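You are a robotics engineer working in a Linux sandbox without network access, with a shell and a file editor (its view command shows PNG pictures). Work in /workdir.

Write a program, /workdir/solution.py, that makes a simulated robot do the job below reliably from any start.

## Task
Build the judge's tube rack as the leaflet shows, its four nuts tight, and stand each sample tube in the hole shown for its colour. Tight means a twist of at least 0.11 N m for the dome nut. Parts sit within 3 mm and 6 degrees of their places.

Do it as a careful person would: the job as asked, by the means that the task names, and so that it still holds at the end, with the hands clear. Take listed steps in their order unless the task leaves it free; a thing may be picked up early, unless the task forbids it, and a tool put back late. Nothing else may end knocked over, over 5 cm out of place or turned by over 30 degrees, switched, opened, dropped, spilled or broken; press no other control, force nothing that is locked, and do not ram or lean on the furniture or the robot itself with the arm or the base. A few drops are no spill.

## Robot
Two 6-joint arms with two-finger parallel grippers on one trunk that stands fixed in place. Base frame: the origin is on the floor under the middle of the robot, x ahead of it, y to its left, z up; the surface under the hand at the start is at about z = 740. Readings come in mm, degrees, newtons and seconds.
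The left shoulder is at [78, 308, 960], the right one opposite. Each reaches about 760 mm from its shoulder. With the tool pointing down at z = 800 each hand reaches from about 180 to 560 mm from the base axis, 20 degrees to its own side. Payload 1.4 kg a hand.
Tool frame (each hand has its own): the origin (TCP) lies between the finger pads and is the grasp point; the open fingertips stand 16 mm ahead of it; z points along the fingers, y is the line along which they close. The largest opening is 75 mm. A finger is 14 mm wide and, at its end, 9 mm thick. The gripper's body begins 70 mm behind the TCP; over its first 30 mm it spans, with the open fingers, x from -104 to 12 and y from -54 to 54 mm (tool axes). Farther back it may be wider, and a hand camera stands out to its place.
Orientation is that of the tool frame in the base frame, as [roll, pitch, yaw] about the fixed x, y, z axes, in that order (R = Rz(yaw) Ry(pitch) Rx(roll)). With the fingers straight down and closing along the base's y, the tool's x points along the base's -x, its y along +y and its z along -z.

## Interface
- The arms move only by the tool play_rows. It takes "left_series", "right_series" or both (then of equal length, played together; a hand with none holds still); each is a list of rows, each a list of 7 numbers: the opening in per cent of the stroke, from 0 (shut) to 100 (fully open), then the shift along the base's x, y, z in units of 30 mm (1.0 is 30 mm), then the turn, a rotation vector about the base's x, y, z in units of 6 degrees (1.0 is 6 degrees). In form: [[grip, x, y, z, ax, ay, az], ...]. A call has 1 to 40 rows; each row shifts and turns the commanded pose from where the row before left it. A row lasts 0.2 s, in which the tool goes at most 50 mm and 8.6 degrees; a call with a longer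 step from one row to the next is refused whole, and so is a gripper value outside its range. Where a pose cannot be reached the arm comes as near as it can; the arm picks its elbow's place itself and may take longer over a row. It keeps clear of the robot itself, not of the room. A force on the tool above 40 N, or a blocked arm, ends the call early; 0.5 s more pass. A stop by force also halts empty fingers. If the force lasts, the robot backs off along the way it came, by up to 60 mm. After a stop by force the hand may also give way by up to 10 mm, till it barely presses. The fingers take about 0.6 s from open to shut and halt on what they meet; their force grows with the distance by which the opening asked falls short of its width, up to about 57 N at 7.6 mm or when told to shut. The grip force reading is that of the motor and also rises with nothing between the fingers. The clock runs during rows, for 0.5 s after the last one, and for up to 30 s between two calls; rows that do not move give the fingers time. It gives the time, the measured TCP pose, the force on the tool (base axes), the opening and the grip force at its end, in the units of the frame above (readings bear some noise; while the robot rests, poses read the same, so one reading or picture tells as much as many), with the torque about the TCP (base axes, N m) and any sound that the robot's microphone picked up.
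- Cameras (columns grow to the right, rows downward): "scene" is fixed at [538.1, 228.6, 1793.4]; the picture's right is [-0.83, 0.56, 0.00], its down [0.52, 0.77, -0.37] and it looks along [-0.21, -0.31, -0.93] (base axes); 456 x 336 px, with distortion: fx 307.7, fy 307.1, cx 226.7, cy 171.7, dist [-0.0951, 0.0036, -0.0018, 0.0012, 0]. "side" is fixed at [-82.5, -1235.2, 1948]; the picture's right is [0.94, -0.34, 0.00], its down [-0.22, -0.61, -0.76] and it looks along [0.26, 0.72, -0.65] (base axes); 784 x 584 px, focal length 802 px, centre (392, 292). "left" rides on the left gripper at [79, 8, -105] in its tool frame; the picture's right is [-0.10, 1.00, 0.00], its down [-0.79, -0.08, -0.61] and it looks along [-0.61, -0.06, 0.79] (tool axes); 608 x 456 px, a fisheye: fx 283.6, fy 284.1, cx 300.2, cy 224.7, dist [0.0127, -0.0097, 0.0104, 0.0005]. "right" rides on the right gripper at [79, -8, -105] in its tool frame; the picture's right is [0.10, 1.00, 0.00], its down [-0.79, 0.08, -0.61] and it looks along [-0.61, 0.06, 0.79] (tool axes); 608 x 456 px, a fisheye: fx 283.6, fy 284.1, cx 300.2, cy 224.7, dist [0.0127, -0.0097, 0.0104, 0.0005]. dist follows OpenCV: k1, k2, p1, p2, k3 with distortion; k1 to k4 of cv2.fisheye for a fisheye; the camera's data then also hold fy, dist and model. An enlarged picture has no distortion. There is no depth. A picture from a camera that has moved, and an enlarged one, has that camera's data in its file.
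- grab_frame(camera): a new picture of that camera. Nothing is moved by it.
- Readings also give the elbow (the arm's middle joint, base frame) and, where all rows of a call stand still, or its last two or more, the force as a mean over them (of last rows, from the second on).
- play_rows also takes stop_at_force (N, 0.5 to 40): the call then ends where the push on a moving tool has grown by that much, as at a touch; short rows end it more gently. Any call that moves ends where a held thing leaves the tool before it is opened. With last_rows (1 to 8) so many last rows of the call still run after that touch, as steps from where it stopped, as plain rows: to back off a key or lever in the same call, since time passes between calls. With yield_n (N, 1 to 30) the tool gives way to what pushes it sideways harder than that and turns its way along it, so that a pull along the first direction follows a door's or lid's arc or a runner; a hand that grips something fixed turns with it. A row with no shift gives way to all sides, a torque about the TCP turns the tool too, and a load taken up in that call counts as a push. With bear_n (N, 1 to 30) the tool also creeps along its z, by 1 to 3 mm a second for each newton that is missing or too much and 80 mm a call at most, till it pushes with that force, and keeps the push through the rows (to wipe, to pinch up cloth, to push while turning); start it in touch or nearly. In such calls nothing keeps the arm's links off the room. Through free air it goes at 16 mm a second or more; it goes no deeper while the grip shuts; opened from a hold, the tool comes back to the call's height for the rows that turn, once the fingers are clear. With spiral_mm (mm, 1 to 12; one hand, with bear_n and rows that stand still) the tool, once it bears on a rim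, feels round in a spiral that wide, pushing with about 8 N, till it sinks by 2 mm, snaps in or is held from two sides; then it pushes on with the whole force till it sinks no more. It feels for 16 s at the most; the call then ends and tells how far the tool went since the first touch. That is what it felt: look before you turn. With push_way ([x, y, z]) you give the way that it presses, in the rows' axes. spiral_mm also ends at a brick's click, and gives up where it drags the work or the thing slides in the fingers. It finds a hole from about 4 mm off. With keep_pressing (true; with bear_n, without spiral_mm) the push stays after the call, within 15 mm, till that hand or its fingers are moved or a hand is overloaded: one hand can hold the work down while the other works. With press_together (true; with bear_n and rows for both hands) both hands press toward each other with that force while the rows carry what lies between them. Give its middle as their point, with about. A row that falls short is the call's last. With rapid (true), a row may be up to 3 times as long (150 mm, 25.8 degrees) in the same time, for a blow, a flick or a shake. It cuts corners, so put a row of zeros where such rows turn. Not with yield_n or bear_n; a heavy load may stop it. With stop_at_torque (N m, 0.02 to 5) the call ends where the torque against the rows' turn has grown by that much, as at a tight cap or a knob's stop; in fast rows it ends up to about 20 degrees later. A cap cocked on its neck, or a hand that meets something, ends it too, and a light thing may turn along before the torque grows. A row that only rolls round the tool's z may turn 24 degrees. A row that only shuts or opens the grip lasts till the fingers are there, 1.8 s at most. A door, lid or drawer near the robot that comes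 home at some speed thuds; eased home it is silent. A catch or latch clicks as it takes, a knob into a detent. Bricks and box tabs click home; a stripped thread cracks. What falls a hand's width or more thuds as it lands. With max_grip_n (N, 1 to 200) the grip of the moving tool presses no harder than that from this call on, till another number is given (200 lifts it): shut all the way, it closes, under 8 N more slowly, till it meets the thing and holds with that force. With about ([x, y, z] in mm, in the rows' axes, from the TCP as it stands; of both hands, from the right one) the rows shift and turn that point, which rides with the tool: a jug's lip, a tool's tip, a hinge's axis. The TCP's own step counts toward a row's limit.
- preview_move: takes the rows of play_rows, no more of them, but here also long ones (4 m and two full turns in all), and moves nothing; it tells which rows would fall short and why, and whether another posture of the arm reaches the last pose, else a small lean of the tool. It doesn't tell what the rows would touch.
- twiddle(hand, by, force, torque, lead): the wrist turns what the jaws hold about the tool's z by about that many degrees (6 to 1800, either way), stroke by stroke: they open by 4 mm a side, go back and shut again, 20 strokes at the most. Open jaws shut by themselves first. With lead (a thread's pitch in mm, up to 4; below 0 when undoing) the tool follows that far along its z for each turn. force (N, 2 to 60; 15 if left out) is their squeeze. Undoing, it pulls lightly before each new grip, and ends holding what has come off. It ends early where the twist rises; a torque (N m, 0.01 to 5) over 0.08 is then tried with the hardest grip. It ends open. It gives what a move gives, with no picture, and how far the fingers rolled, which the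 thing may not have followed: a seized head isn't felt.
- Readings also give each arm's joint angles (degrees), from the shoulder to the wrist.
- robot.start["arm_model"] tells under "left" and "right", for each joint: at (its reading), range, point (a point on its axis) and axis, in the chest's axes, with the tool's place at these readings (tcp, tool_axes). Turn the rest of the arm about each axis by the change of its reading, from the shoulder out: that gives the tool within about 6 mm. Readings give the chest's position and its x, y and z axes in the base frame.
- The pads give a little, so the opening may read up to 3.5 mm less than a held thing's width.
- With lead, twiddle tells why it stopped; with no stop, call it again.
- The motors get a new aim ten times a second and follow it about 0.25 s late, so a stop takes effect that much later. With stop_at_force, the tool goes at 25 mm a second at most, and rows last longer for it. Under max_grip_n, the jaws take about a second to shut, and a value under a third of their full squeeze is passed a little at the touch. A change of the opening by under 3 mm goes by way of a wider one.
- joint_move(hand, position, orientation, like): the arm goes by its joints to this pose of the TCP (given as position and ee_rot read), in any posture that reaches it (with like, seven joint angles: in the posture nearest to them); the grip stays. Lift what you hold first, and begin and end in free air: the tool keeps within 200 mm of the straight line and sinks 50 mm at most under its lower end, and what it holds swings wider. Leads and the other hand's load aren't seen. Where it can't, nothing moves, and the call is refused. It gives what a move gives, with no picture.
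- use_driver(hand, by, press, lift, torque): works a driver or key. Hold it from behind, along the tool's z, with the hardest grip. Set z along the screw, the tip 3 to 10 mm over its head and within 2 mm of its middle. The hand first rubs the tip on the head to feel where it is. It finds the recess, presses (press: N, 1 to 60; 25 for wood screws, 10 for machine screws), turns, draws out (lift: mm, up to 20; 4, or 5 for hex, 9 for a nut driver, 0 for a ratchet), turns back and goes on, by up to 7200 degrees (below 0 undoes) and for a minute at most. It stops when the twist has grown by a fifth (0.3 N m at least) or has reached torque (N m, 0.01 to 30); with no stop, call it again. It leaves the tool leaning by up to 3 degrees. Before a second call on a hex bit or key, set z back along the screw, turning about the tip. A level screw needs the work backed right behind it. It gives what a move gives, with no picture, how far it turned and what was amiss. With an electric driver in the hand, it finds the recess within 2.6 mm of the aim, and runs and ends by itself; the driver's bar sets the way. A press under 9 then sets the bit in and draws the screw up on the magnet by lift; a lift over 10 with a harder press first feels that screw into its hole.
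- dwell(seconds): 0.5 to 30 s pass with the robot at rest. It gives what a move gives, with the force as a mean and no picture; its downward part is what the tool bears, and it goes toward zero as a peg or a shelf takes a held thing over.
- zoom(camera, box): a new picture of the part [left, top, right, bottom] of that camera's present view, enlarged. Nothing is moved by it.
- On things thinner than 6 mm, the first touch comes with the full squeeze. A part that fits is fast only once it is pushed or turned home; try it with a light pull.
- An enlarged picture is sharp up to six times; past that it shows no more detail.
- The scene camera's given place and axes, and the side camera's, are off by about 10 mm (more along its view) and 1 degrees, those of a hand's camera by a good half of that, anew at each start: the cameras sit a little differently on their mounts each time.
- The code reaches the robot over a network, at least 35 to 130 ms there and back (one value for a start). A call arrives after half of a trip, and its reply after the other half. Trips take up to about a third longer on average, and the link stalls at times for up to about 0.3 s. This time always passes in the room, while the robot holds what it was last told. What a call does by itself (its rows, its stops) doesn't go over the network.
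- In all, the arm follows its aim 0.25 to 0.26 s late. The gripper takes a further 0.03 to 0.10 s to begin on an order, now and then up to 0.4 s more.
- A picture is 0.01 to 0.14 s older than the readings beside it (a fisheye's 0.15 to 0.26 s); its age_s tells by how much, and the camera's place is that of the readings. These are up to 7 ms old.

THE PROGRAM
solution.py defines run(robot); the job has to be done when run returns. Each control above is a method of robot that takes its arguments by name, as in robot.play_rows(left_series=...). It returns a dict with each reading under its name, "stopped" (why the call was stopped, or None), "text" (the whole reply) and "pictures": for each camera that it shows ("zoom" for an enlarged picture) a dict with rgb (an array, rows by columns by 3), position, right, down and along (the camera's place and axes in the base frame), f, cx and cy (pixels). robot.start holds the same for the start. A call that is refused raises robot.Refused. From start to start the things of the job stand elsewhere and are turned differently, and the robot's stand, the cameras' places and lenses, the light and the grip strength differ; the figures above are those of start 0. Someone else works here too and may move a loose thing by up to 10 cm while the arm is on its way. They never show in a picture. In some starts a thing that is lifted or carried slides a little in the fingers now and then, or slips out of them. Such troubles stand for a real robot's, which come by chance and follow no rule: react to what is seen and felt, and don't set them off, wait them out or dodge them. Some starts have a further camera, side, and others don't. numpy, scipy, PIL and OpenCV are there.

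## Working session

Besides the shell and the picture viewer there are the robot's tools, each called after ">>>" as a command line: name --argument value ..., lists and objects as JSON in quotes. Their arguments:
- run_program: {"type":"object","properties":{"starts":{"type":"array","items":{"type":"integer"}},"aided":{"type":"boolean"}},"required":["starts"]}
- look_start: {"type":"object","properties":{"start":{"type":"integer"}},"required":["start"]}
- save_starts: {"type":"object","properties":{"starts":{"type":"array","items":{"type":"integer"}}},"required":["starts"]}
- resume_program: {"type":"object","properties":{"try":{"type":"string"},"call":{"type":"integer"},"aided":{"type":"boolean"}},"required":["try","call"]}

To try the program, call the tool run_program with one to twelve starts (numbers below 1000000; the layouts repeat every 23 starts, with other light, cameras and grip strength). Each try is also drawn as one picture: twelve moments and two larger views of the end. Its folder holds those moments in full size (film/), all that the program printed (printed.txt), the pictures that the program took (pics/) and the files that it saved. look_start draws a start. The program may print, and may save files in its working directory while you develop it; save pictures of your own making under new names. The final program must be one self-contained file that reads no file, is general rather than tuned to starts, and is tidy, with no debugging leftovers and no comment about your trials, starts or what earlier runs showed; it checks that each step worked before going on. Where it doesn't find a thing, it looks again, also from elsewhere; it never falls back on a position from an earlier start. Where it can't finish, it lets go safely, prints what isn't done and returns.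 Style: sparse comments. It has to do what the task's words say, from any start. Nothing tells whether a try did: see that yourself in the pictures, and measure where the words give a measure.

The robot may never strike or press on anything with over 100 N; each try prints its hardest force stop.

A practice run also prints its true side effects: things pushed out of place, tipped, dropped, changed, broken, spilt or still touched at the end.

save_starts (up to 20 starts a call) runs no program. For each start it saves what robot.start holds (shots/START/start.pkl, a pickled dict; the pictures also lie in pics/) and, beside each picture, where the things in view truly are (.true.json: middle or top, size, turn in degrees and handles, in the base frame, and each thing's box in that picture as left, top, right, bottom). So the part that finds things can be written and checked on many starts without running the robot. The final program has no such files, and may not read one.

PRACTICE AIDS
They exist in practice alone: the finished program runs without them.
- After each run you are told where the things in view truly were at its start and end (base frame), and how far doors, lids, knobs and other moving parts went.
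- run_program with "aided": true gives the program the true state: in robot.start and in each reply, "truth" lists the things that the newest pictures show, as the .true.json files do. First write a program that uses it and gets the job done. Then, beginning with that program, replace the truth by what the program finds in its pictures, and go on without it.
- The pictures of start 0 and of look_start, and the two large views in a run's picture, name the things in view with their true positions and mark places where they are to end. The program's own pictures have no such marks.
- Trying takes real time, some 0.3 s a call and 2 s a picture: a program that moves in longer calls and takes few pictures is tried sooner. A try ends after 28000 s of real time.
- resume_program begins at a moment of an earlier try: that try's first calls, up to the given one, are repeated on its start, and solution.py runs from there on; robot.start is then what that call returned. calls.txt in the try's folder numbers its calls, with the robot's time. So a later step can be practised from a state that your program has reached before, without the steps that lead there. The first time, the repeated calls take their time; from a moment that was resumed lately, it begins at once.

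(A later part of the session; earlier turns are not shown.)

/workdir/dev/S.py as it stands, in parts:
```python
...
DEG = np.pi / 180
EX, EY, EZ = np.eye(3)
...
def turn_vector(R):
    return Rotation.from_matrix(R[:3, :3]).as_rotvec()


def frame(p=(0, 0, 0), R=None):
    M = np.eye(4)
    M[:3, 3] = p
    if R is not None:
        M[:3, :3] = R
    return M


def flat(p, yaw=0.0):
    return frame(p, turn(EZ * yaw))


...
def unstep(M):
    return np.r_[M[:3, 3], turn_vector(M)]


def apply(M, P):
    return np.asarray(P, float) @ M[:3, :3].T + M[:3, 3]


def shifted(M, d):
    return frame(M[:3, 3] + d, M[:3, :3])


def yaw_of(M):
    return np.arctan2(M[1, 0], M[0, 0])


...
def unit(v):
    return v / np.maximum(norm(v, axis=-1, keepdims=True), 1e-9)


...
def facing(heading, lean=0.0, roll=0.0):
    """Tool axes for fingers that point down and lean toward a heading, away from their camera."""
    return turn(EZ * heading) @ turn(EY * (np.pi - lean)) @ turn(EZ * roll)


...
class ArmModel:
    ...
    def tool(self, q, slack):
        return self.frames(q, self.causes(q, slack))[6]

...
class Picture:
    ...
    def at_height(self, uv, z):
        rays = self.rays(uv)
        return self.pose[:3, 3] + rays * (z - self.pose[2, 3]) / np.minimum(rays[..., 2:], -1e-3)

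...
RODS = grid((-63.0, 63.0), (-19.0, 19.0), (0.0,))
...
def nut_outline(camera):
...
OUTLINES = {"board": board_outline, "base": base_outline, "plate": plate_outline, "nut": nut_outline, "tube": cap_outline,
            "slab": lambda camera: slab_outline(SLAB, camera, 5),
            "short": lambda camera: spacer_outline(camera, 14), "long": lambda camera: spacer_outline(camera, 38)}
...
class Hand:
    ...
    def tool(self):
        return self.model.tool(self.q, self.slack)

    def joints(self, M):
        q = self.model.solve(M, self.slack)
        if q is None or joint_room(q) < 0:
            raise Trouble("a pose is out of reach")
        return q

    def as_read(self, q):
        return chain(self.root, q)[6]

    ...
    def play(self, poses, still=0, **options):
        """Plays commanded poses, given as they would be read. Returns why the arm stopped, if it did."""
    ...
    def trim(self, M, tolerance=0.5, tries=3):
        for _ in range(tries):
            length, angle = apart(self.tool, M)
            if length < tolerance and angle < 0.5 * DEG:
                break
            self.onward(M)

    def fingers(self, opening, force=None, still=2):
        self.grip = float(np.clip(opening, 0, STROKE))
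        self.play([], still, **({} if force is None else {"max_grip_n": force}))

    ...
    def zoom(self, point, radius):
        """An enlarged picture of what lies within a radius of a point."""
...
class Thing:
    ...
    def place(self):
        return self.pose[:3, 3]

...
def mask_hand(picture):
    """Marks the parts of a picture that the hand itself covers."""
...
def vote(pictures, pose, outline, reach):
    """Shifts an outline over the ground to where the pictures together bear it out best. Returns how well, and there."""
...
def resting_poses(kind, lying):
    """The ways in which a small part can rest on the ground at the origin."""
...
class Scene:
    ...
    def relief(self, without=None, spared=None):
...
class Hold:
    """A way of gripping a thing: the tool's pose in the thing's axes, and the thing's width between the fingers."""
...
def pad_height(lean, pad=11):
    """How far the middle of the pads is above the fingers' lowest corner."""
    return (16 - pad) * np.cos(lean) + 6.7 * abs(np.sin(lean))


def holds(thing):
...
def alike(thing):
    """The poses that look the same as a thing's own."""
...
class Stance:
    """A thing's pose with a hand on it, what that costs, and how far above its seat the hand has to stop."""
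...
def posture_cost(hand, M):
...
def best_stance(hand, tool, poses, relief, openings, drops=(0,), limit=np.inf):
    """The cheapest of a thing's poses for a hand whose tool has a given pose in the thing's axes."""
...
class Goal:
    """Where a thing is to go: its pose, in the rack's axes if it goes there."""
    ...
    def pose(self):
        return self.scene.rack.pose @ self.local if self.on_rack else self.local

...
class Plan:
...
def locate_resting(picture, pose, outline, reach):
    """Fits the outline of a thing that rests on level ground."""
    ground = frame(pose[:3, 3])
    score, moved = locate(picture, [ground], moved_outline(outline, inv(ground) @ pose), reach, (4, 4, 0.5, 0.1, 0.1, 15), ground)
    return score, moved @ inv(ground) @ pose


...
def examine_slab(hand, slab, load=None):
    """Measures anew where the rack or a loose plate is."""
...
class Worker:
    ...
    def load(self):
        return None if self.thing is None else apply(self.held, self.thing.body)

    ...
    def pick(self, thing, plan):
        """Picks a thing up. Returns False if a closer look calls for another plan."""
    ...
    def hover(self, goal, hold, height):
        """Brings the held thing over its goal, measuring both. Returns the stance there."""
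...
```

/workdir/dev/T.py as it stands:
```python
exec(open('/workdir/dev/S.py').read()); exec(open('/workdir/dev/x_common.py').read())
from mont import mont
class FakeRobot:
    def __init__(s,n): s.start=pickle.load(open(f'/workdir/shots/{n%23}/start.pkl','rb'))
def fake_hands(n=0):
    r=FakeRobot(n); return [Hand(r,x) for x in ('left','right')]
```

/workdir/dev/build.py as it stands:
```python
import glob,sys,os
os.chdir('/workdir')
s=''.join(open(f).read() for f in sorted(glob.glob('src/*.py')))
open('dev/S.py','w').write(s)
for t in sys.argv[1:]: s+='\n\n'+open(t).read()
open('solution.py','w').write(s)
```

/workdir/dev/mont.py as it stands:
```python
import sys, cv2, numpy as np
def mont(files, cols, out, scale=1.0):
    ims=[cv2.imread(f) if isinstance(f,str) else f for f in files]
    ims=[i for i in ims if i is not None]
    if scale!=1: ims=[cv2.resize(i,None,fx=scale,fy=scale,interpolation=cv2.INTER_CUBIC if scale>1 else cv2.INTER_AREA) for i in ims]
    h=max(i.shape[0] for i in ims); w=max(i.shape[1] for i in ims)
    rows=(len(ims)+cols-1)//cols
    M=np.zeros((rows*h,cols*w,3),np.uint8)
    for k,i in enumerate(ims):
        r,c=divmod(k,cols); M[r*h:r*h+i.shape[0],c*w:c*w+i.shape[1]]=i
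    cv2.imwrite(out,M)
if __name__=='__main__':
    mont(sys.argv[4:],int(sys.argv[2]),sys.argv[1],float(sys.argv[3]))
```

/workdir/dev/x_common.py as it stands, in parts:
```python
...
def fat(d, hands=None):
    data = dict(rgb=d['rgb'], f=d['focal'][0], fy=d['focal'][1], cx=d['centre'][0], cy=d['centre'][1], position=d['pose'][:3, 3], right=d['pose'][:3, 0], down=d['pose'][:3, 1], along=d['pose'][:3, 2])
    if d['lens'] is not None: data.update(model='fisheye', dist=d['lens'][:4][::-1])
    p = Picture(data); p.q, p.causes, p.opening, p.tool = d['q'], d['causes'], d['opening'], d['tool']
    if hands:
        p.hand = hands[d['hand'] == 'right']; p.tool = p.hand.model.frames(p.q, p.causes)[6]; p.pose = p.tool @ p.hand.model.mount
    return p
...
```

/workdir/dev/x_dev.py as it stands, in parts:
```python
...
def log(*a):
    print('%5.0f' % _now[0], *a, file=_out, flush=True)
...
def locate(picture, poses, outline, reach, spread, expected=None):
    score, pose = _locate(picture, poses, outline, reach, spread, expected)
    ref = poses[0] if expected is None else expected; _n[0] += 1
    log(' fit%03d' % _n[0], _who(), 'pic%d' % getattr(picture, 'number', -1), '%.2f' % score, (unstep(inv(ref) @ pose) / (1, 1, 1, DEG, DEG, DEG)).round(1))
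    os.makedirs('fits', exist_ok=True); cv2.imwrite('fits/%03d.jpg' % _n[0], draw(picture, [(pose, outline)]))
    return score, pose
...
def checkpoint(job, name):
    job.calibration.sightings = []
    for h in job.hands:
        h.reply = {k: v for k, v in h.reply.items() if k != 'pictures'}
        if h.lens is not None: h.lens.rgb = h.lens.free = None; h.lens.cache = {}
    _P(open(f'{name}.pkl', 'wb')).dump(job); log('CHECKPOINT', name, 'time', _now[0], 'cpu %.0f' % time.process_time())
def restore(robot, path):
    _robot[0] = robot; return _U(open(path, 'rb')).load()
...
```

View /workdir/runs/020_start23/film.png

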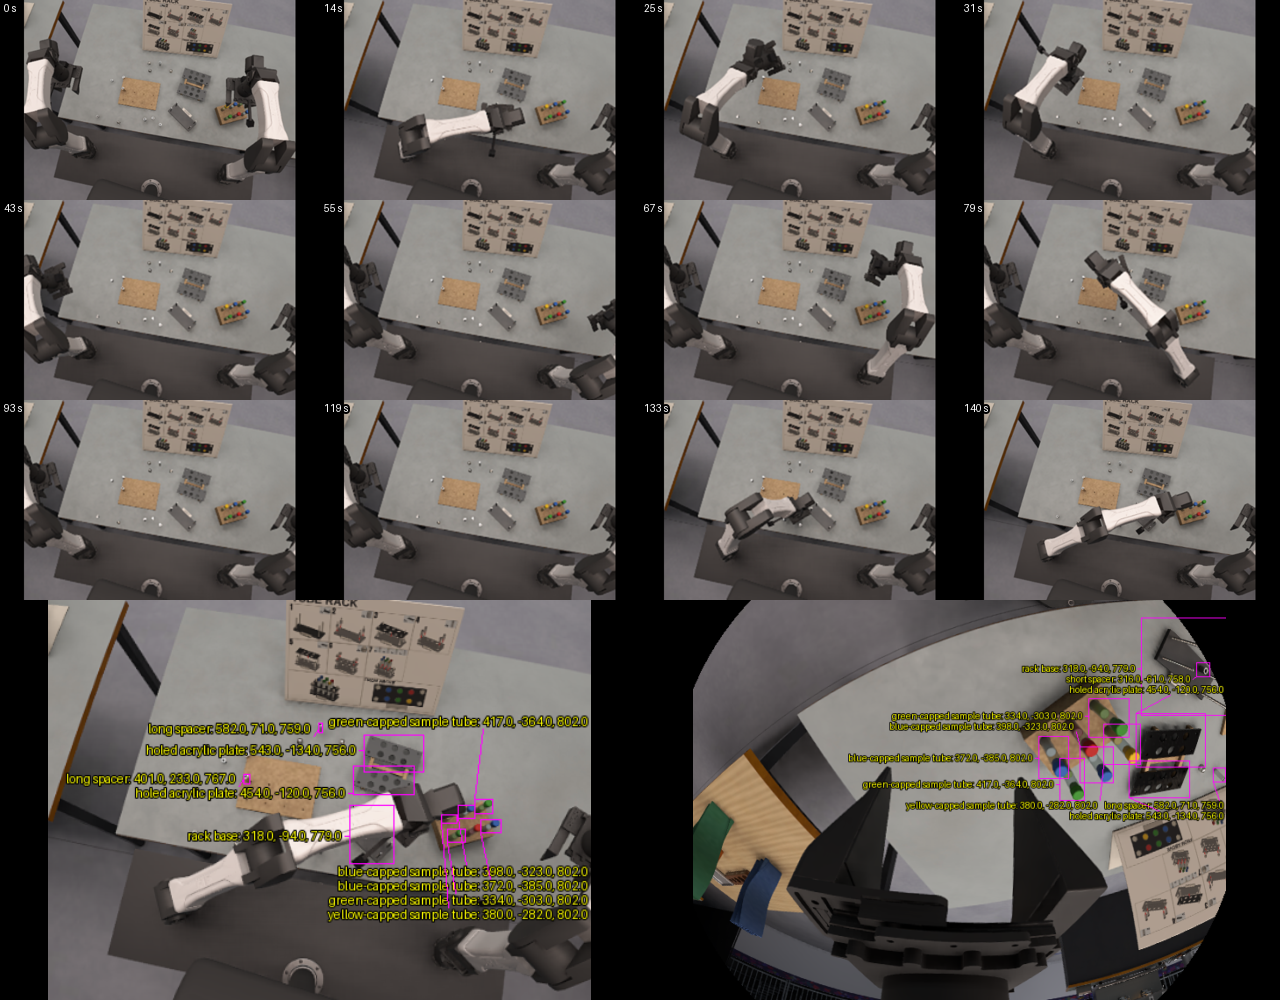

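>>> resume_program --try "019_start26" --call 60

```text
start 26: the program ran to its end; ended at 573 s after 342 calls; force stops 0; side effects: none; picture: runs/021_start26/film.png
truly, at the start (base frame, mm): rack base middle [395.0, -150.0, 779.0], turned 174.0 degrees; short spacer middle [373.0, 41.0, 747.0], turned -143.0 degrees; long spacer middle [338.0, 191.0, 759.0], turned -147.0 degrees; short spacer middle [588.0, 199.0, 747.0], turned -108.0 degrees; long spacer middle [608.0, 32.0, 759.0], turned -111.0 degrees; short spacer middle [316.0, -4.0, 747.0], turned -180.0 degrees; long spacer middle [699.0, 92.0, 759.0], turned 1.0 degrees; short spacer middle [317.0, 108.0, 747.0], turned -4.0 degrees; long spacer middle [677.0, 47.0, 759.0], turned 31.0 degrees; holed acrylic plate middle [526.0, -65.0, 756.0], turned -92.0 degrees; holed acrylic plate middle [616.0, -68.0, 756.0], turned -92.0 degrees; blue-capped sample tube middle [429.0, -319.0, 802.0], turned -107.0 degrees; blue-capped sample tube middle [368.0, -347.0, 802.0], turned -107.0 degrees; green-capped sample tube middle [395.0, -262.0, 802.0], turned -107.0 degrees; green-capped sample tube middle [416.0, -362.0, 802.0], turned -107.0 degrees; yellow-capped sample tube middle [442.0, -276.0, 802.0], turned -107.0 degrees
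truly, at the end (base frame, mm): rack base middle [395.0, -150.0, 779.0], turned 174.0 degrees; short spacer middle [334.0, -132.0, 758.0], turned 172.0 degrees; long spacer middle [460.0, -145.0, 788.0], turned -141.0 degrees; short spacer middle [330.0, -168.0, 758.0], turned 166.0 degrees; long spacer middle [455.0, -182.0, 788.0], turned -136.0 degrees; short spacer middle [455.0, -182.0, 758.0], turned 95.0 degrees; long spacer middle [330.0, -168.0, 788.0], turned -54.0 degrees; short spacer middle [459.0, -145.0, 758.0], turned -88.0 degrees; long spacer middle [335.0, -131.0, 788.0], turned 8.0 degrees; holed acrylic plate middle [395.0, -156.0, 767.0], turned 174.0 degrees; holed acrylic plate middle [394.0, -157.0, 809.0], turned 173.0 degrees; blue-capped sample tube middle [429.0, -319.0, 802.0], turned -107.0 degrees; blue-capped sample tube middle [368.0, -347.0, 802.0], turned -107.0 degrees; green-capped sample tube middle [395.0, -262.0, 802.0], turned -107.0 degrees; green-capped sample tube middle [416.0, -362.0, 802.0], turned -107.0 degrees; yellow-capped sample tube middle [442.0, -276.0, 802.0], turned -107.0 degrees
```

```bash
cd /workdir && grep -E "fit|PLAN|CHECK" runs/021_start26/log.txt | sed 's/examine\.//; s/hover\.//; s/  */ /g' | awk '{printf "%s | ", $0; if ($2=="CHECKPOINT") print ""}' | cut -c1-900; tail -3 runs/021_start26/calls.txt; grep -c . runs/021_start26/log.txt
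```

```text
 95 CHECKPOINT c0 time 94.8 cpu 34 | 
 95 PLAN short [320. 117. 740.] right 0.5935314209105524 |  132 fit001 examine_part pic0 0.82 [-0.7 0.3 -0.2 -0. -0. -0. ] |  132 fit002 examine_part pic0 0.40 [ 0.7 -0.8 0. 0. 0. 0. ] |  132 fit003 examine_part pic0 0.44 [-0.1 0.3 0. 0. 0. -1. ] |  153 fit004 examine_held pic1 0.74 [ 1.5 0.6 1.4 0.2 -0.9 -0. ] |  153 fit005 examine_slab pic2 0.88 [-0.1 0.5 0.8 -0.1 -0.1 -0.1] |  166 fit006 run.examine_slab pic3 0.87 [ 0.7 0.1 0.3 -0. -0.2 -0. ] |  166 fit007 run pic4 0.78 [ 0.2 0.1 0.6 -0.1 0.3 0. ] |  166 CHECKPOINT c1 time 165.9 cpu 36 | 
 166 PLAN short [323. 5. 740.] right 0.47957566511637023 |  171 fit008 examine_part pic5 0.84 [ 0.6 0.5 -0. -0. 0. -0. ] |  171 fit009 examine_part pic5 0.43 [ 0.8 -0.5 0. 0. -0. 0. ] |  171 fit010 examine_part pic5 0.45 [ 0.6 -0.5 -0. -0. -0. 6. ] |  191 fit011 examine_held pic6 0.75 [-0.2 0.6 -1.5 -0. -0.3 -0. ] |  191 fit012 examine_slab pic7 0.86 [-0.5 -0.3 3.1 0. -0.4 -0.2] |  193 fit013 examine_held pic8 0.72 [ 0.1 0.1 -0.1 0.1 0.1 -0. ] |  193 fit014 examine_slab pic9 0.86 [ 0.7 0.8 3.1 0.1 -0.5 -0. ] |  206 fit015 run.examine_slab pic10 0.84 [ 0.1 0.4 2.5 0.2 -0.5 -0.1] |  206 fit016 run pic11 0.77 [-0.3 -0.1 -0.6 -0. 0.3 0. ] |  206 CHECKPOINT c2 time 206.1 cpu 39 | 
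 206 PLAN short [378. 52. 740.] right 0.16167224569902977 |  213 fit017 examine_part pic12 0.90 [-0.7 0.4 0. 0. 0. -0. ] |  213 fit018 examine_part pic12 0.35 [ 0.5 1.6 -0. 0. -0. -0. ] |  213 fit019 examine_part pic12 0.46 [-0.1 0.2 0.1 0. 0. -1.8] |  231 fit020 examine_held pic13 0.82 [ 0.4 0.6 -0.6 0.2 -0.2 -0. ] |  231 fit021 examine_slab pic14 0.88 [-0.9 -1.5 -0. 0. 0.5 0.2] |  244 fit022 run.examine_slab pic15 0.87 [ 0.3 1.2 -1.2 0.2 0.4 -0. ] |  244 fit023 run pic16 0.74 [ 0.4 -0.2 0.9 -0.1 -0.3 -0. ] |  244 CHECKPOINT c3 time 243.5 cpu 41 | 
 244 PLAN short [590. 218. 740.] left 1.0508597739707963 |  256 fit024 examine_part pic17 0.76 [ 1.3 -0.2 0.2 -0. -0. 0. ] |  256 fit025 examine_part pic17 0.25 [ 1. -0.1 0. -0. -0. 0. ] |  256 fit026 examine_part pic17 0.28 [ 0.4 0.4 -0. -0. 0. 3.5] |  275 fit027 examine_held pic18 0.80 [-0.9 0.2 1.4 -0.3 -0.6 0. ] |  275 fit028 examine_slab pic19 0.85 [-1.9 -3.6 2.7 0.1 0.2 0.3] |  287 fit029 run.examine_slab pic20 0.85 [ 1.1 -0.1 1.5 0.1 0.1 0. ] |  287 fit030 run pic21 0.52 [-0.3 0.2 -0.1 -0.1 0. 0. ] |  287 CHECKPOINT c4 time 287.3 cpu 44 | 
 287 PLAN plate [536. -49. 758.] right 1.258438838770644 |  303 fit031 examine_slab pic22 0.65 [ 1.6 0.1 0.7 0.3 -0.1 -0.3] |  324 fit032 examine_held pic23 0.58 [ 0. 0.3 0.8 0.1 -0.1 0.2] |  324 fit033 examine_slab pic24 0.81 [-0.5 3.5 1.2 0.1 -0.2 -0.6] |  336 fit034 run.examine_slab pic25 0.71 [ 0.1 -1.1 0.8 -0.2 0.1 0.1] |  336 CHECKPOINT c5 time 336.1 cpu 46 | 
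 336 PLAN long [338. 201. 740.] right 0.47699214834615766 |  342 fit035 examine_part pic26 0.33 [-0.3 -0.2 -0. 0. -0. -0. ] |  342 fit036 examine_part pic26 0.80 [-0.2 -0.3 0.3 -0. 0. -0. ] |  342 fit037 examine_part pic26 0.28 [ 0.4 0.9 0. 0. 0. -1.7] |  362 fit038 examine_held pic27 0.90 [-0.6 0.5 -1. -0.1 -0.1 0. ] |  362 fit039 examine_slab pic28 0.86 [0. 0. 2. 0.4 0.4 0.1] |  374 fit040 run.examine_slab pic29 0.84 [ 0.2 1.2 0.8 0.4 0.4 -0. ] |  374 fit041 run pic30 0.77 [ 0.1 -0.4 -0.3 -0.4 -0.2 -0. ] |  374 CHECKPOINT c6 time 374.1 cpu 49 | 
 374 PLAN long [616. 51. 740.] right 1.4238232241831734 |  380 fit042 examine_part pic31 0.39 [-1.3 -0.8 0.1 -0. -0. -0. ] |  380 fit043 examine_part pic31 0.77 [-1.2 -0.4 0.4 0. 0. -0. ] |  380 fit044 examine_part pic31 0.29 [ 0.2 -0.4 -0. 0. -0. 1.6] |  401 fit045 examine_held pic32 0.75 [-0. 0.5 -0. -0.2 -1.3 -0. ] |  401 fit046 examine_slab pic33 0.84 [-1.2 -1.2 2.6 -0.3 -0.1 -0. ] |  413 fit047 run.examine_slab pic34 0.80 [ 1.4 0.9 1.8 -0. -0.2 -0. ] |  413 fit048 run pic35 0.66 [-0. -0.3 -0. 0.2 0.1 0. ] |  413 CHECKPOINT c7 time 412.7 cpu 51 | 
 413 PLAN long [684. 68. 740.] left 1.5620033502906454 |  426 fit049 examine_part pic36 0.42 [-0.5 0. 0. 0. -0. 0. ] |  426 fit050 examine_part pic36 0.85 [-0.9 0.2 0.3 -0. -0. 0. ] |  426 fit051 examine_part pic36 0.25 [ 0.8 0.5 0. -0. -0. 0.6] |  447 fit052 examine_held pic37 0.87 [-0.8 0.7 1.8 0.4 1.5 0. ] |  447 fit053 examine_slab pic38 0.85 [-2.2 -3.4 1.9 -0.2 0.6 0.7] |  460 fit054 examine_held pic39 0.89 [ 0.4 0.2 -0. 0.2 0.5 0. ] |  460 fit055 examine_slab pic40 0.84 [-0.5 0.1 2.7 -0.2 0.8 0.1] |  472 fit056 run.examine_slab pic41 0.78 [ 1.9 -0. 1.4 -0.2 0.5 -0.2] |  472 fit057 run pic42 0.72 [-0.1 -0.4 1.1 0.3 -0.2 -0. ] |  472 CHECKPOINT c8 time 472.2 cpu 53 | 
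 472 PLAN long [706. 114. 740.] left 1.9135072598656526 |  478 fit058 examine_part pic43 0.40 [-2.1 1. -0. 0. -0. -0. ] |  478 fit059 examine_part pic43 0.77 [-1.4 0.1 0.6 -0. -0. 0. ] |  478 fit060 examine_part pic43 0.24 [-1.3 0. -0. 0. -0. -4.5] |  496 fit061 examine_held pic44 0.51 [ 0.1 0.3 2.7 -0.6 -0.7 -0. ] |  496 fit062 examine_slab pic45 0.86 [-1.3 -1.3 3.5 -0.6 0.6 0. ] |  510 fit063 examine_held pic46 0.73 [-1.4 -0.1 0.7 0.7 0.6 -0. ] |  510 fit064 examine_slab pic47 0.82 [ 0.9 0.5 3.4 -0.4 0.5 -0.2] |  522 fit065 run.examine_slab pic48 0.82 [ 0.7 -0.7 2.5 -0.5 0.3 -0.1] |  522 fit066 run pic49 0.70 [ 0. -0. 0.6 0.5 -0. -0. ] |  522 CHECKPOINT c9 time 521.6 cpu 55 | 
 522 PLAN plate [627. -49. 758.] left 4.430230879684824 |  528 fit067 examine_slab pic50 0.49 [ 0.8 3.2 2.3 0.1 -0.1 -0.3] |  549 fit068 examine_held pic51 0.49 [-0. 2.4 0.8 0.2 0.2 0.4] |  549 fit069 examine_slab pic52 0.75 [-1.8 -0.1 2.3 -0.3 0. -1. ] |  562 fit070 examine_held pic53 0.00 [-0.6 -0.1 -1.4 -4.4 0.5 -0. ] |  562 fit071 examine_slab pic54 0.74 [ 1.8 1.3 2.8 -0.3 0.1 -0. ] |  573 fit072 run.examine_slab pic55 0.76 [-0.1 -0.6 2. -0.4 0.2 0.1] |  573 CHECKPOINT c10 time 572.6 cpu 58 | 
400 571.8 s play_rows
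401 572.6 s play_rows
402 572.8 s grab_frame
353
```

```bash
cd /workdir
cat > dev/x_k.py <<'E'
def run(robot):
    job = restore(robot, '/workdir/runs/021_start26/c10.pkl'); sc = job.scene; h = job.hands[1]
    t = min([t for t in sc.loose if t.kind == 'nut'], key=lambda t: norm(t.place - h.root))
    hold = holds(t)[0]; pick = best_stance(h, hold.tool, alike(t), sc.relief(t), [33]); log('nut', t.place, pick.cost)
    assert job.pick(t, Plan(0, h, hold, pick))
    rod = min(RODS, key=lambda c: norm(apply(sc.rack.pose, c) - h.root)); seat = frame(rod + EZ * 60)
    goal = Goal(sc, t, seat, True)
    ok = [a for a in range(-180, 180, 5) if posture_cost(h, flat(goal.pose[:3, 3], a * DEG) @ hold.tool)[0] < 1.5]; log('headings', ok[0], ok[-1], len(ok))
    A = ok[-1] - 30
    goal.stance = lambda hand, hold: Stance(0, flat(goal.pose[:3, 3], A * DEG), 22)
    st = job.hover(goal, hold, 18); checkpoint(job, 'c0')
    foot = goal.pose[:3, 3]; held = job.held; log('held', unstep(held))
    at = lambda z, a: flat(foot + EZ * z, a * DEG) @ inv(held)
    def shot(tag, z0):
        h.play([], 1); p = mask_hand(h.zoom(foot + EZ * 12, 24))
        s, M = locate(p, [flat(foot + EZ * z0, a * DEG) for a in range(0, 60, 6)], nut_outline, 3, (2, 2, 3, 3, 3, 10))
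        log(tag, 'nut', (M[:3, 3] - foot).round(2), 'yaw %.0f' % (yaw_of(M) / DEG % 60), 'tilt', (M[:2, 2] / DEG).round(1), 'in hand', (inv(h.tool) @ M)[:3, 3].round(1))
    h.trim(at(11, A), .3, 4)
    for k in range(8):
        h.play([shifted(h.aim, -2 * EZ)], 2); log('step', k, ((h.tool @ held)[:3, 3] - foot).round(1))
        if k in (2, 4, 7): shot('down', (h.tool @ held)[2, 3] - foot[2])
    z = (h.tool @ held)[2, 3] - foot[2]
    def arc(a, b, z):
        n = int(np.ceil(abs(b - a) / 8))
        return [h.as_read(h.joints(at(z, a + (b - a) * t))) for t in np.arange(1, n + 1) / n]
    h.play(arc(A, A - 120, z - 3), 2); shot('turned', z)
    checkpoint(job, 'c1')
    for k in range(8):
        h.play(arc(A - 120, A - 120.1, z), 1); h.fingers(24); shot('loose', z)
        h.play(arc(A - 120, A, z), 1); h.fingers(0, 20)
        h.play(arc(A, A - .1, z - 3) + arc(A, A - 120, z - 3), 2)
    h.fingers(24); shot('loose', z); checkpoint(job, 'c2')
E
python3 dev/build.py dev/x_common.py dev/x_dev.py dev/x_k.py
```

```text
(no output)
```

>>> resume_program --try "021_start26" --call 402

```text
start 26: the program ran to its end; ended at 736 s after 103 calls; force stops 0; side effects: none; picture: runs/022_start26/film.png
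truly, at the start (base frame, mm): rack base middle [395.0, -150.0, 779.0], turned 174.0 degrees; short spacer middle [373.0, 41.0, 747.0], turned -143.0 degrees; long spacer middle [338.0, 191.0, 759.0], turned -147.0 degrees; short spacer middle [588.0, 199.0, 747.0], turned -108.0 degrees; long spacer middle [608.0, 32.0, 759.0], turned -111.0 degrees; short spacer middle [316.0, -4.0, 747.0], turned -180.0 degrees; long spacer middle [699.0, 92.0, 759.0], turned 1.0 degrees; short spacer middle [317.0, 108.0, 747.0], turned -4.0 degrees; long spacer middle [677.0, 47.0, 759.0], turned 31.0 degrees; holed acrylic plate middle [526.0, -65.0, 756.0], turned -92.0 degrees; holed acrylic plate middle [616.0, -68.0, 756.0], turned -92.0 degrees; blue-capped sample tube middle [429.0, -319.0, 802.0], turned -107.0 degrees; blue-capped sample tube middle [368.0, -347.0, 802.0], turned -107.0 degrees; green-capped sample tube middle [395.0, -262.0, 802.0], turned -107.0 degrees; green-capped sample tube middle [416.0, -362.0, 802.0], turned -107.0 degrees; yellow-capped sample tube middle [442.0, -276.0, 802.0], turned -107.0 degrees
truly, at the end (base frame, mm): rack base middle [396.0, -150.0, 779.0], turned 174.0 degrees; short spacer middle [334.0, -133.0, 758.0], turned 172.0 degrees; long spacer middle [460.0, -145.0, 788.0], turned -140.0 degrees; short spacer middle [330.0, -170.0, 758.0], turned 168.0 degrees; long spacer middle [455.0, -182.0, 788.0], turned -136.0 degrees; short spacer middle [455.0, -182.0, 758.0], turned 95.0 degrees; long spacer middle [330.0, -170.0, 788.0], turned -54.0 degrees; short spacer middle [460.0, -145.0, 758.0], turned -86.0 degrees; long spacer middle [334.0, -132.0, 788.0], turned 12.0 degrees; holed acrylic plate middle [396.0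, -158.0, 767.0], turned 174.0 degrees; holed acrylic plate middle [395.0, -157.0, 809.0], turned 174.0 degrees; blue-capped sample tube middle [429.0, -319.0, 802.0], turned -107.0 degrees; blue-capped sample tube middle [368.0, -347.0, 802.0], turned -107.0 degrees; green-capped sample tube middle [395.0, -262.0, 802.0], turned -107.0 degrees; green-capped sample tube middle [416.0, -362.0, 802.0], turned -107.0 degrees; yellow-capped sample tube middle [442.0, -276.0, 802.0], turned -107.0 degrees
```

```bash
cd /workdir && sed -n '/CHECKPOINT c0/,$p' runs/022_start26/log.txt | grep -v "run.shot \[" | sed 's/  */ /g' | cut -c1-130; grep headings runs/022_start26/log.txt; cd runs/022_start26/fits; python3 ../../../dev/mont.py ../../../dev/m.png 5 0.45 $(ls | tail -15)
```

```text
 607 CHECKPOINT c0 time 606.9 cpu 3
 607 held [-0.32 0.6 17.67 0. -3.13 0. ]
 609 r onward.line [ 343.1 -160.3 841.6] lag [ 1.8 0.3 -0.3] F [-0. 1. 0.] Mz -0.02 op 14.4 
 610 r onward.line [ 343.4 -161.2 840.9] lag [ 2. 0. -0.8] F [-0. 0. 1.] Mz -0.02 op 14.4 
 611 r onward.line [ 343.7 -161.3 840.9] lag [ 2.4 -0.4 -1.2] F [-2. -1. 0.] Mz 0.00 op 14.4 
 612 r onward.line [ 342.1 -160.3 841.6] lag [ 1.4 0.1 -0.9] F [-3. -2. -1.] Mz 0.06 op 14.4 
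 613 r run [ 341.7 -161.8 840.5] lag [ 0.6 -1.1 0.2] F [1. 0. 0.] Mz -0.03 op 14.4 
 613 step 0 [-1.2 -0.8 10.6]
 614 r run [ 342.3 -161.1 838.5] lag [ 0.9 -0.6 -0.3] F [-1. -1. 0.] Mz 0.00 op 14.4 
 614 step 1 [-0.8 -0.2 8.2]
 616 r run [ 342. -160.3 837.3] lag [0.6 0.2 0.4] F [-1. 0. 2.] Mz 0.05 op 14.4 
 616 step 2 [-1.2 0.6 6.9]
 616 fit009 run.shot pic3 0.69 [-1. 0.2 0.7 0.3 0.2 55. ]
 616 down nut [-1.04 0.21 7.63] yaw 55 tilt [ 0.3 -0.1] in hand [ 0.1 0.5 16.9]
 618 r run [ 341.7 -160.3 834.9] lag [0.2 0.2 0.1] F [ 0. -0. 1.] Mz 0.02 op 14.4 
 618 step 3 [-1.6 0.6 4.6]
 619 r run [ 342.1 -161.1 834.5] lag [ 0.6 -0.6 1.7] F [-2. -0. 6.] Mz 0.06 op 14.4 
 619 step 4 [-1.1 -0.2 4.2]
 620 fit010 run.shot pic4 0.92 [-2.7 2.1 -4.5 -2. 0. 54.4]
 620 down nut [-2.71 2.05 -0.35] yaw 54 tilt [-0.9 1.7] in hand [-3. 1.1 22.2]
 621 r run [ 342. -161.2 834.3] lag [ 0.5 -0.7 3.5] F [-2. -0. 9.] Mz 0.04 op 14.4 
 621 step 5 [-1.2 -0.4 4. ]
 622 r run [ 342. -161.5 834. ] lag [ 0.5 -1. 5.2] F [-1. 0. 13.] Mz 0.06 op 14.4 
 622 step 6 [-1.2 -0.7 3.7]
 624 r run [ 341.8 -161.8 833.6] lag [ 0.3 -1.3 6.8] F [-0. 2. 16.] Mz 0.03 op 14.4 
 624 step 7 [-1.4 -1. 3.2]
 624 fit011 run.shot pic5 0.89 [-3. 1.3 -4.5 -2. 0.1 54.6]
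 624 down nut [-3. 1.3 -1.26] yaw 55 tilt [-0.8 1.7] in hand [-3.1 1.1 22.2]
 629 r run [ 342. -161.4 834.1] lag [ 0.1 -0.3 3.7] F [ 1. -1. 6.] Mz -0.03 op 14.4 
 630 fit012 run.shot pic6 0.71 [ 0.4 0.6 -1.4 -0.6 0.3 50. ]
 630 turned nut [0.45 0.57 1.79] yaw 50 tilt [0. 0.7] in hand [-1.4 1.1 19. ]
 630 CHECKPOINT c1 time 629.7 cpu 3
 631 r run [ 342. -161.5 834. ] lag [ 0.1 -0.2 0.6] F [ 1. 1. -1.] Mz 0.04 op 14.4 
 632 r run.fingers [ 342.6 -161.4 833.8] lag [ 0.9 -0.1 0.6] F [ 2. 1. -1.] Mz 0.03 op 23.5 
 633 fit013 run.shot pic7 0.82 [ 0.3 -0.3 -1.5 0.2 1.6 -3.7]
 633 loose nut [ 0.26 -0.27 1.71] yaw 56 tilt [ 1.6 -0.3] in hand [-0.1 0.6 19.4]
 637 r run [ 344. -160.9 833.8] lag [0.8 0. 0.3] F [ 0. 0. -0.] Mz 0.00 op 23.5 
 639 r run.fingers [ 342.8 -162.9 834.6] lag [-1.1 -1. 1. ] F [-2. -2. 0.] Mz -0.02 op 14.7 
 643 r run [ 340.2 -162.1 833.3] lag [-1.7 -0.9 3. ] F [2. 0. 7.] Mz 0.02 op 14.7 
 644 r run [ 340. -161.4 833.7] lag [-1.9 -0.2 0.3] F [-4. -2. 0.] Mz 0.03 op 14.7 
 645 r run.fingers [ 341.1 -160.7 833.5] lag [-0.5 0.6 0.2] F [-2. 1. 0.] Mz 0.02 op 23.5 
 646 fit014 run.shot pic8 0.79 [-0.5 -0.5 -0.1 -0.2 -1.3 -4.7]
 646 loose nut [-0.46 -0.45 3.1 ] yaw 55 tilt [-1.3 0.3] in hand [-0.8 -0.3 17.7]
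 650 r run [ 344.9 -161.5 833.9] lag [ 1.6 -0.6 0.3] F [ 2. 0. -1.] Mz 0.00 op 23.5 
 651 r run.fingers [ 343.2 -163.3 833.8] lag [-0.7 -1.4 0.2] F [-2. -1. 0.] Mz 0.04 op 14.5 
 656 r run [ 339.7 -162.2 833.2] lag [-2.2 -0.9 2.9] F [1. 0. 5.] Mz 0.01 op 14.5 
 657 r run [ 339.6 -161.2 833.7] lag [-2.3 -0. 0.4] F [-3. -1. -2.] Mz 0.02 op 14.5 
 658 r run.fingers [ 342. -161.3 833.4] lag [ 0.3 -0. 0.1] F [1. 1. 0.] Mz 0.02 op 23.5 
 659 fit015 run.shot pic9 0.77 [-0.5 -0.7 0.1 -0.1 -1.2 55.2]
 659 loose nut [-0.47 -0.65 3.34] yaw 55 tilt [-1. -0.5] in hand [ 0.1 0. 17.4]
 663 r run [ 344.2 -160.6 833.9] lag [1. 0.2 0.4] F [ 4. 2. -2.] Mz -0.06 op 23.5 
 664 r run.fingers [ 343. -162.8 834.2] lag [-0.9 -0.9 0.7] F [-5. -3. -1.] Mz 0.03 op 14.6 
 669 r run [ 340.4 -162.2 833.1] lag [-1.5 -0.9 2.7] F [-2. -1. 6.] Mz -0.02 op 14.6 
 670 r run [ 340.4 -162.1 833.6] lag [-1.5 -0.8 0.2] F [ 1. 2. -0.] Mz 0.06 op 14.6 
 671 r run.fingers [ 341. -162.4 833.6] lag [-0.7 -1. 0.3] F [ 2. 2. -1.] Mz -0.05 op 23.7 
 672 fit016 run.shot pic10 0.74 [-0.6 -0.9 0.2 -0.1 0.1 55.4]
 672 loose nut [-0.58 -0.86 3.42] yaw 55 tilt [0. 0.1] in hand [-0.7 1. 17.5]
 676 r run [ 344. -161.9 833.5] lag [ 0.7 -1. -0. ] F [ 2. 1. -1.] Mz -0.02 op 23.7 
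 677 r run.fingers [ 342.7 -163.1 833.8] lag [-1.2 -1.2 0.2] F [-0. -1. 1.] Mz 0.06 op 14.6 
 682 r run [ 339.9 -162. 832.9] lag [-2. -0.7 2.5] F [1. 0. 7.] Mz 0.02 op 14.6 
 683 r run [ 340. -161.6 833.2] lag [-1.9 -0.3 -0.2] F [-1. 0. 1.] Mz 0.05 op 14.6 
 684 r run.fingers [ 341.7 -161.9 832.8] lag [-0. -0.5 -0.4] F [-2. -1. 0.] Mz 0.04 op 23.7 
 685 fit017 run.shot pic11 0.76 [-0.4 -0.8 -0.5 -0. 0.3 55.8]
 685 loose nut [-0.44 -0.81 2.71] yaw 56 tilt [0.2 0.1] in hand [-0.2 0.5 17.4]
 689 r run [ 344.5 -161.1 833.2] lag [ 1.2 -0.2 -0.3] F [ 2. 1. -1.] Mz -0.02 op 23.7 
 690 r run.fingers [ 343.3 -163.6 833.4] lag [-0.7 -1.7 -0.2] F [-3. -1. 1.] Mz 0.00 op 14.6 
 695 r run [ 340.2 -162.5 832.7] lag [-1.7 -1.2 2.4] F [2. 0. 3.] Mz 0.00 op 14.6 
 696 r run [ 339.9 -161.3 833.1] lag [-2. -0.1 -0.2] F [ 2. 0. -1.] Mz 0.04 op 14.6 
 697 r run.fingers [ 342.6 -160.5 833.5] lag [0.9 0.8 0.1] F [-2. -1. 1.] Mz 0.03 op 23.4 
 698 fit018 run.shot pic12 0.75 [-0.7 -0.4 -0.7 0. 0.3 55.6]
 698 loose nut [-0.7 -0.38 2.5 ] yaw 56 tilt [0.3 0.1] in hand [ 0.7 -0.5 18.3]
 702 r run [ 344. -161.2 833.6] lag [ 0.7 -0.3 0.1] F [ 2. -1. -1.] Mz 0.00 op 23.4 
 703 r run.fingers [ 342.8 -162.6 833.5] lag [-1.1 -0.7 -0.1] F [ 1. -0. -0.] Mz -0.03 op 14.6 
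 708 r run [ 340.8 -162.5 832.9] lag [-1.1 -1.2 2.6] F [4. 2. 4.] Mz 0.06 op 14.6 
 709 r run [ 340.5 -161.5 833.3] lag [-1.4 -0.3 0. ] F [-2. 1. -3.] Mz 0.04 op 14.6 
 710 r run.fingers [ 343.2 -160.2 834.1] lag [1.6 1. 0.8] F [-2. 1. -0.] Mz 0.01 op 23.8 
 711 fit019 run.shot pic13 0.75 [-0.7 -0.7 -0.6 0.1 -0.1 55.9]
 711 loose nut [-0.73 -0.7 2.6 ] yaw 56 tilt [-0. -0.2] in hand [ 1.5 -1.2 19. ]
 715 r run [ 344.5 -160.5 832.7] lag [ 1.3 0.3 -0.8] F [-2. 0. -0.] Mz -0.06 op 23.8 
 716 r run.fingers [ 343.3 -162.4 832.8] lag [-0.6 -0.5 -0.7] F [-3. -2. 0.] Mz 0.00 op 14.3 
 721 r run [ 341. -161.8 832.2] lag [-0.9 -0.6 1.7] F [3. 1. 5.] Mz 0.02 op 14.3 
 722 r run [ 341.1 -161.9 832.8] lag [-0.8 -0.7 -0.7] F [-3. 0. -3.] Mz 0.03 op 14.3 
 723 r run.fingers [ 341.3 -161.7 833.1] lag [-0.4 -0.4 -0.2] F [-0. 1. -0.] Mz 0.01 op 23.5 
 724 fit020 run.shot pic14 0.74 [-0.3 -1.1 -1.1 0.1 -0. 55.3]
 724 loose nut [-0.3 -1.09 2.14] yaw 55 tilt [ 0. -0.1] in hand [-0.7 0.1 18.3]
 728 r run [ 344.7 -160.2 833.2] lag [ 1.5 0.6 -0.2] F [-0. -0. -0.] Mz -0.01 op 23.5 
 730 r run.fingers [ 343. -163.1 833.8] lag [-0.9 -1.2 0.2] F [-2. 1. 1.] Mz -0.04 op 14.6 
 734 r run [ 341.8 -162.2 832.9] lag [-0.1 -1. 2.5] F [-2. -2. 4.] Mz 0.01 op 14.6 
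 735 r run.fingers [ 342. -160.2 831.9] lag [ 0.6 -0.1 1.4] F [ 0. -2. 1.] Mz 0.03 op 23.6 
 736 fit021 run.shot pic15 0.74 [-0.5 0. -1.6 -0. 0.1 55.9]
 736 loose nut [-0.54 0.04 1.62] yaw 56 tilt [0. 0.1] in hand [ 0.2 -0.3 17.5]
 736 CHECKPOINT c2 time 735.8 cpu 6
  600 headings -85 145 47
```

View /workdir/dev/m.png

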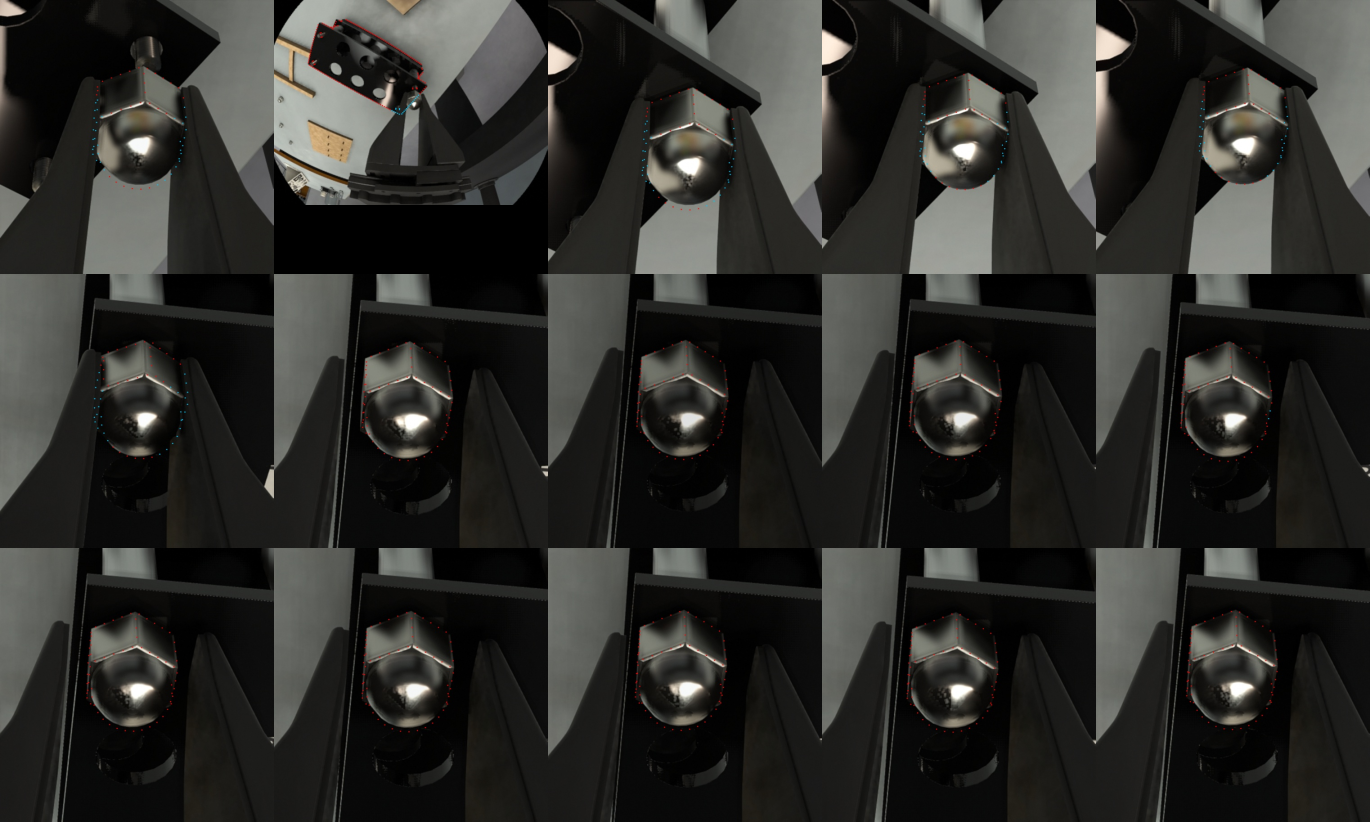

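```bash
cd /workdir && tail -1 runs/022_start26/calls.txt && cat > dev/x_k.py <<'E'
def run(robot):
    job = restore(robot, '/workdir/runs/022_start26/c2.pkl'); sc = job.scene; h = job.hands[1]
    rod = min(RODS, key=lambda c: norm(apply(sc.rack.pose, c) - h.root)); foot = apply(sc.rack.pose, rod + EZ * 60); held = job.held
    A = 115; z = 2.0
    at = lambda z, a: flat(foot + EZ * z, a * DEG) @ inv(held)
    def shot(tag, z0):
        h.play([], 1); p = mask_hand(h.zoom(foot + EZ * 12, 24))
        s, M = locate(p, [flat(foot + EZ * z0, a * DEG) for a in range(0, 60, 6)], nut_outline, 3, (2, 2, 3, 3, 3, 10))
        examine_slab(h, sc.rack)
        log(tag, 'nut', (M[:3, 3] - foot).round(2), 'yaw %.0f' % (yaw_of(M) / DEG % 60), 'rack', sc.rack.place.round(1), '%.1f' % (yaw_of(sc.rack.pose) / DEG))
    def arc(a, b, z, per=8):
        n = int(np.ceil(abs(b - a) / per))
        return [h.as_read(h.joints(at(z, a + (b - a) * t))) for t in np.arange(1, n + 1) / n]
    for k in range(9):
        h.play(arc(A - 120, A, z), 1); h.fingers(0, 20)
        h.play(arc(A, A - .1, z - 2), 1); tight = False
        for a in range(A, A - 120, -15):
            h.play(arc(a, a - 15, z - 2), 2)
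            m = h.reply['right_moment'][2]
            log('stroke', k, a - 15, 'behind %.1f' % (turn_vector(h.reading[:3, :3] @ h.aim[:3, :3].T)[2] / DEG), 'Mz', m, 'op', h.opening, h.reply['right_grip_force'], [l for l in h.reply['text'].split('\n') if 'sound' in l or 'heard' in l])
            tight |= m > .12
        h.play(arc(A - 120, A - 120.1, z), 1); h.fingers(24); shot('loose', z); z = max(z - .27, .5)
        checkpoint(job, f'c{k}')
        if tight: break
E
python3 dev/build.py dev/x_common.py dev/x_dev.py dev/x_k.py; cd dev; cat > t_tmp.py <<'E'
from T import *
def shot(run,n):
    d=pickle.load(open(f'/workdir/runs/{run}/shots/{n}.pkl','rb')); d['rgb']=cv2.imdecode(d['rgb'],1); return mask_hand(fat(d))
if __name__=='__main__':
  for run,n,kind,lean in [('021_start26',n,'short',l) for n,l in ((1,0),(6,0),(13,0),(18,25))]+[('021_start26',27,'long',25),('022_start26',1,'nut',0),('022_start26',3,'nut',0),('022_start26',6,'nut',0)]:
    p=shot(run,n); low={'short':3,'long':24,'nut':1.5}[kind]; L=np.arctan2(np.hypot(*p.tool[:2,2]),-p.tool[2,2])
    held=inv(Hold((0,0,low+pad_height(L)),facing(0,L),0,0).tool); pose=p.tool@held; ray=unit(pose[:3,3]-p.pose[:3,3])
    out=[]
    for d in (-6,-3,0,3,6):
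        s,M=locate(p,[shifted(pose,ray*d)],OUTLINES[kind],3,(4,4,4,1,1,8)); e=p.tool[:3,:3].T@(M[:3,3]-pose[:3,3]); out.append('%.2f (%.1f %.1f %.1f)'%(s,*e))
    print(kind,n,'%.0f'%(L/DEG),*out)
E
python3 t_tmp.py
```

```text
505 735.9 s zoom
short 1 0 0.30 (3.6 1.9 -6.2) 0.36 (1.0 2.6 -2.7) 0.37 (-0.6 3.0 -1.5) 0.38 (-1.6 3.2 0.9) 0.39 (-4.6 3.5 4.0)
short 6 0 0.34 (5.0 2.6 -6.8) 0.38 (1.9 2.7 -3.2) 0.38 (-0.8 3.1 -0.1) 0.75 (-1.0 0.7 0.6) 0.35 (-3.0 3.6 3.3)
short 13 0 0.38 (4.1 2.1 -5.7) 0.36 (2.2 2.2 -3.9) 0.38 (0.2 2.6 -0.7) 0.33 (-1.1 3.1 1.3) 0.35 (-2.7 3.9 3.5)
short 18 25 0.79 (0.9 0.3 -2.4) 0.79 (0.8 0.3 -2.3) 0.80 (0.8 0.3 -2.3) 0.80 (0.7 0.3 -2.2) 0.48 (-4.2 1.8 4.6)
long 27 25 0.79 (1.5 0.3 -1.5) 0.79 (1.4 0.3 -1.3) 0.90 (0.5 0.5 0.8) 0.90 (0.5 0.5 0.8) 0.85 (-0.8 0.7 3.7)
nut 1 0 0.60 (3.6 -0.1 -6.1) 0.92 (-3.3 1.1 4.9) 0.92 (-3.3 1.1 4.9) 0.92 (-3.3 1.1 4.9) 0.92 (-3.3 1.1 4.9)
nut 3 1 0.81 (-1.1 1.0 1.3) 0.93 (-3.2 1.1 4.7) 0.93 (-3.2 1.1 4.7) 0.93 (-3.3 1.1 4.8) 0.93 (-3.3 1.1 4.8)
nut 6 0 0.55 (3.3 1.1 -5.0) 0.87 (-2.8 1.0 3.5) 0.87 (-3.1 1.0 4.1) 0.87 (-2.9 1.0 3.6) 0.71 (-4.4 2.1 5.1)
```

```bash
cd /workdir/dev; grep -m3 fit ../runs/022_start26/log.txt; grep -m1 " nut " ../runs/022_start26/log.txt; cat > t_tmp2.py <<'E'
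from t_tmp import *
def scaled(k):
    def f(cam):
        r=nut_outline(cam/k).copy(); r[:,:3]*=k; return r
    return f
p=shot('022_start26',0)
c=p.at_height(np.array([304,304.]),749); c[2]=740
for k in (.92,.94,.96,.98,1):
    s,M=max((vote([p],shifted(P,c),scaled(k),10) for P in resting_poses('nut',0)),key=lambda v:v[0])
    s,M=locate_resting(p,M,scaled(k),1); s2,M2=locate(p,[M],scaled(k),1,(5,5,5,.3,.3,10)); print(k,'%.2f'%s,M[:3,3],'%.2f'%s2,M2[:3,3])
E
python3 t_tmp2.py
```

```text
  587  fit001 examine.examine_part pic0 0.57 [-0.2 -0.1 -0.  -0.  -0.   0. ]
  587  fit002 examine.examine_part pic0 0.32 [-0.   0.3 -0.   0.   0.  -0. ]
  587  fit003 examine.examine_part pic0 0.61 [-0.1  0.2  0.  -0.  -0.  -2.3]
    0 nut [430.75  66.   740.  ] 0.48292158076199526
0.92 0.77 [431.37  64.86 740.09] 0.74 [432.06  64.16 741.91]
0.94 0.76 [431.48  64.5  740.07] 0.73 [431.48  63.83 741.1 ]
0.96 0.77 [431.1   64.32 740.13] 0.76 [430.55  64.41 739.77]
0.98 0.82 [431.08  64.35 740.07] 0.82 [431.25  64.28 740.49]
1 0.78 [431.13  64.53 740.05] 0.82 [429.91  64.86 737.35]
```

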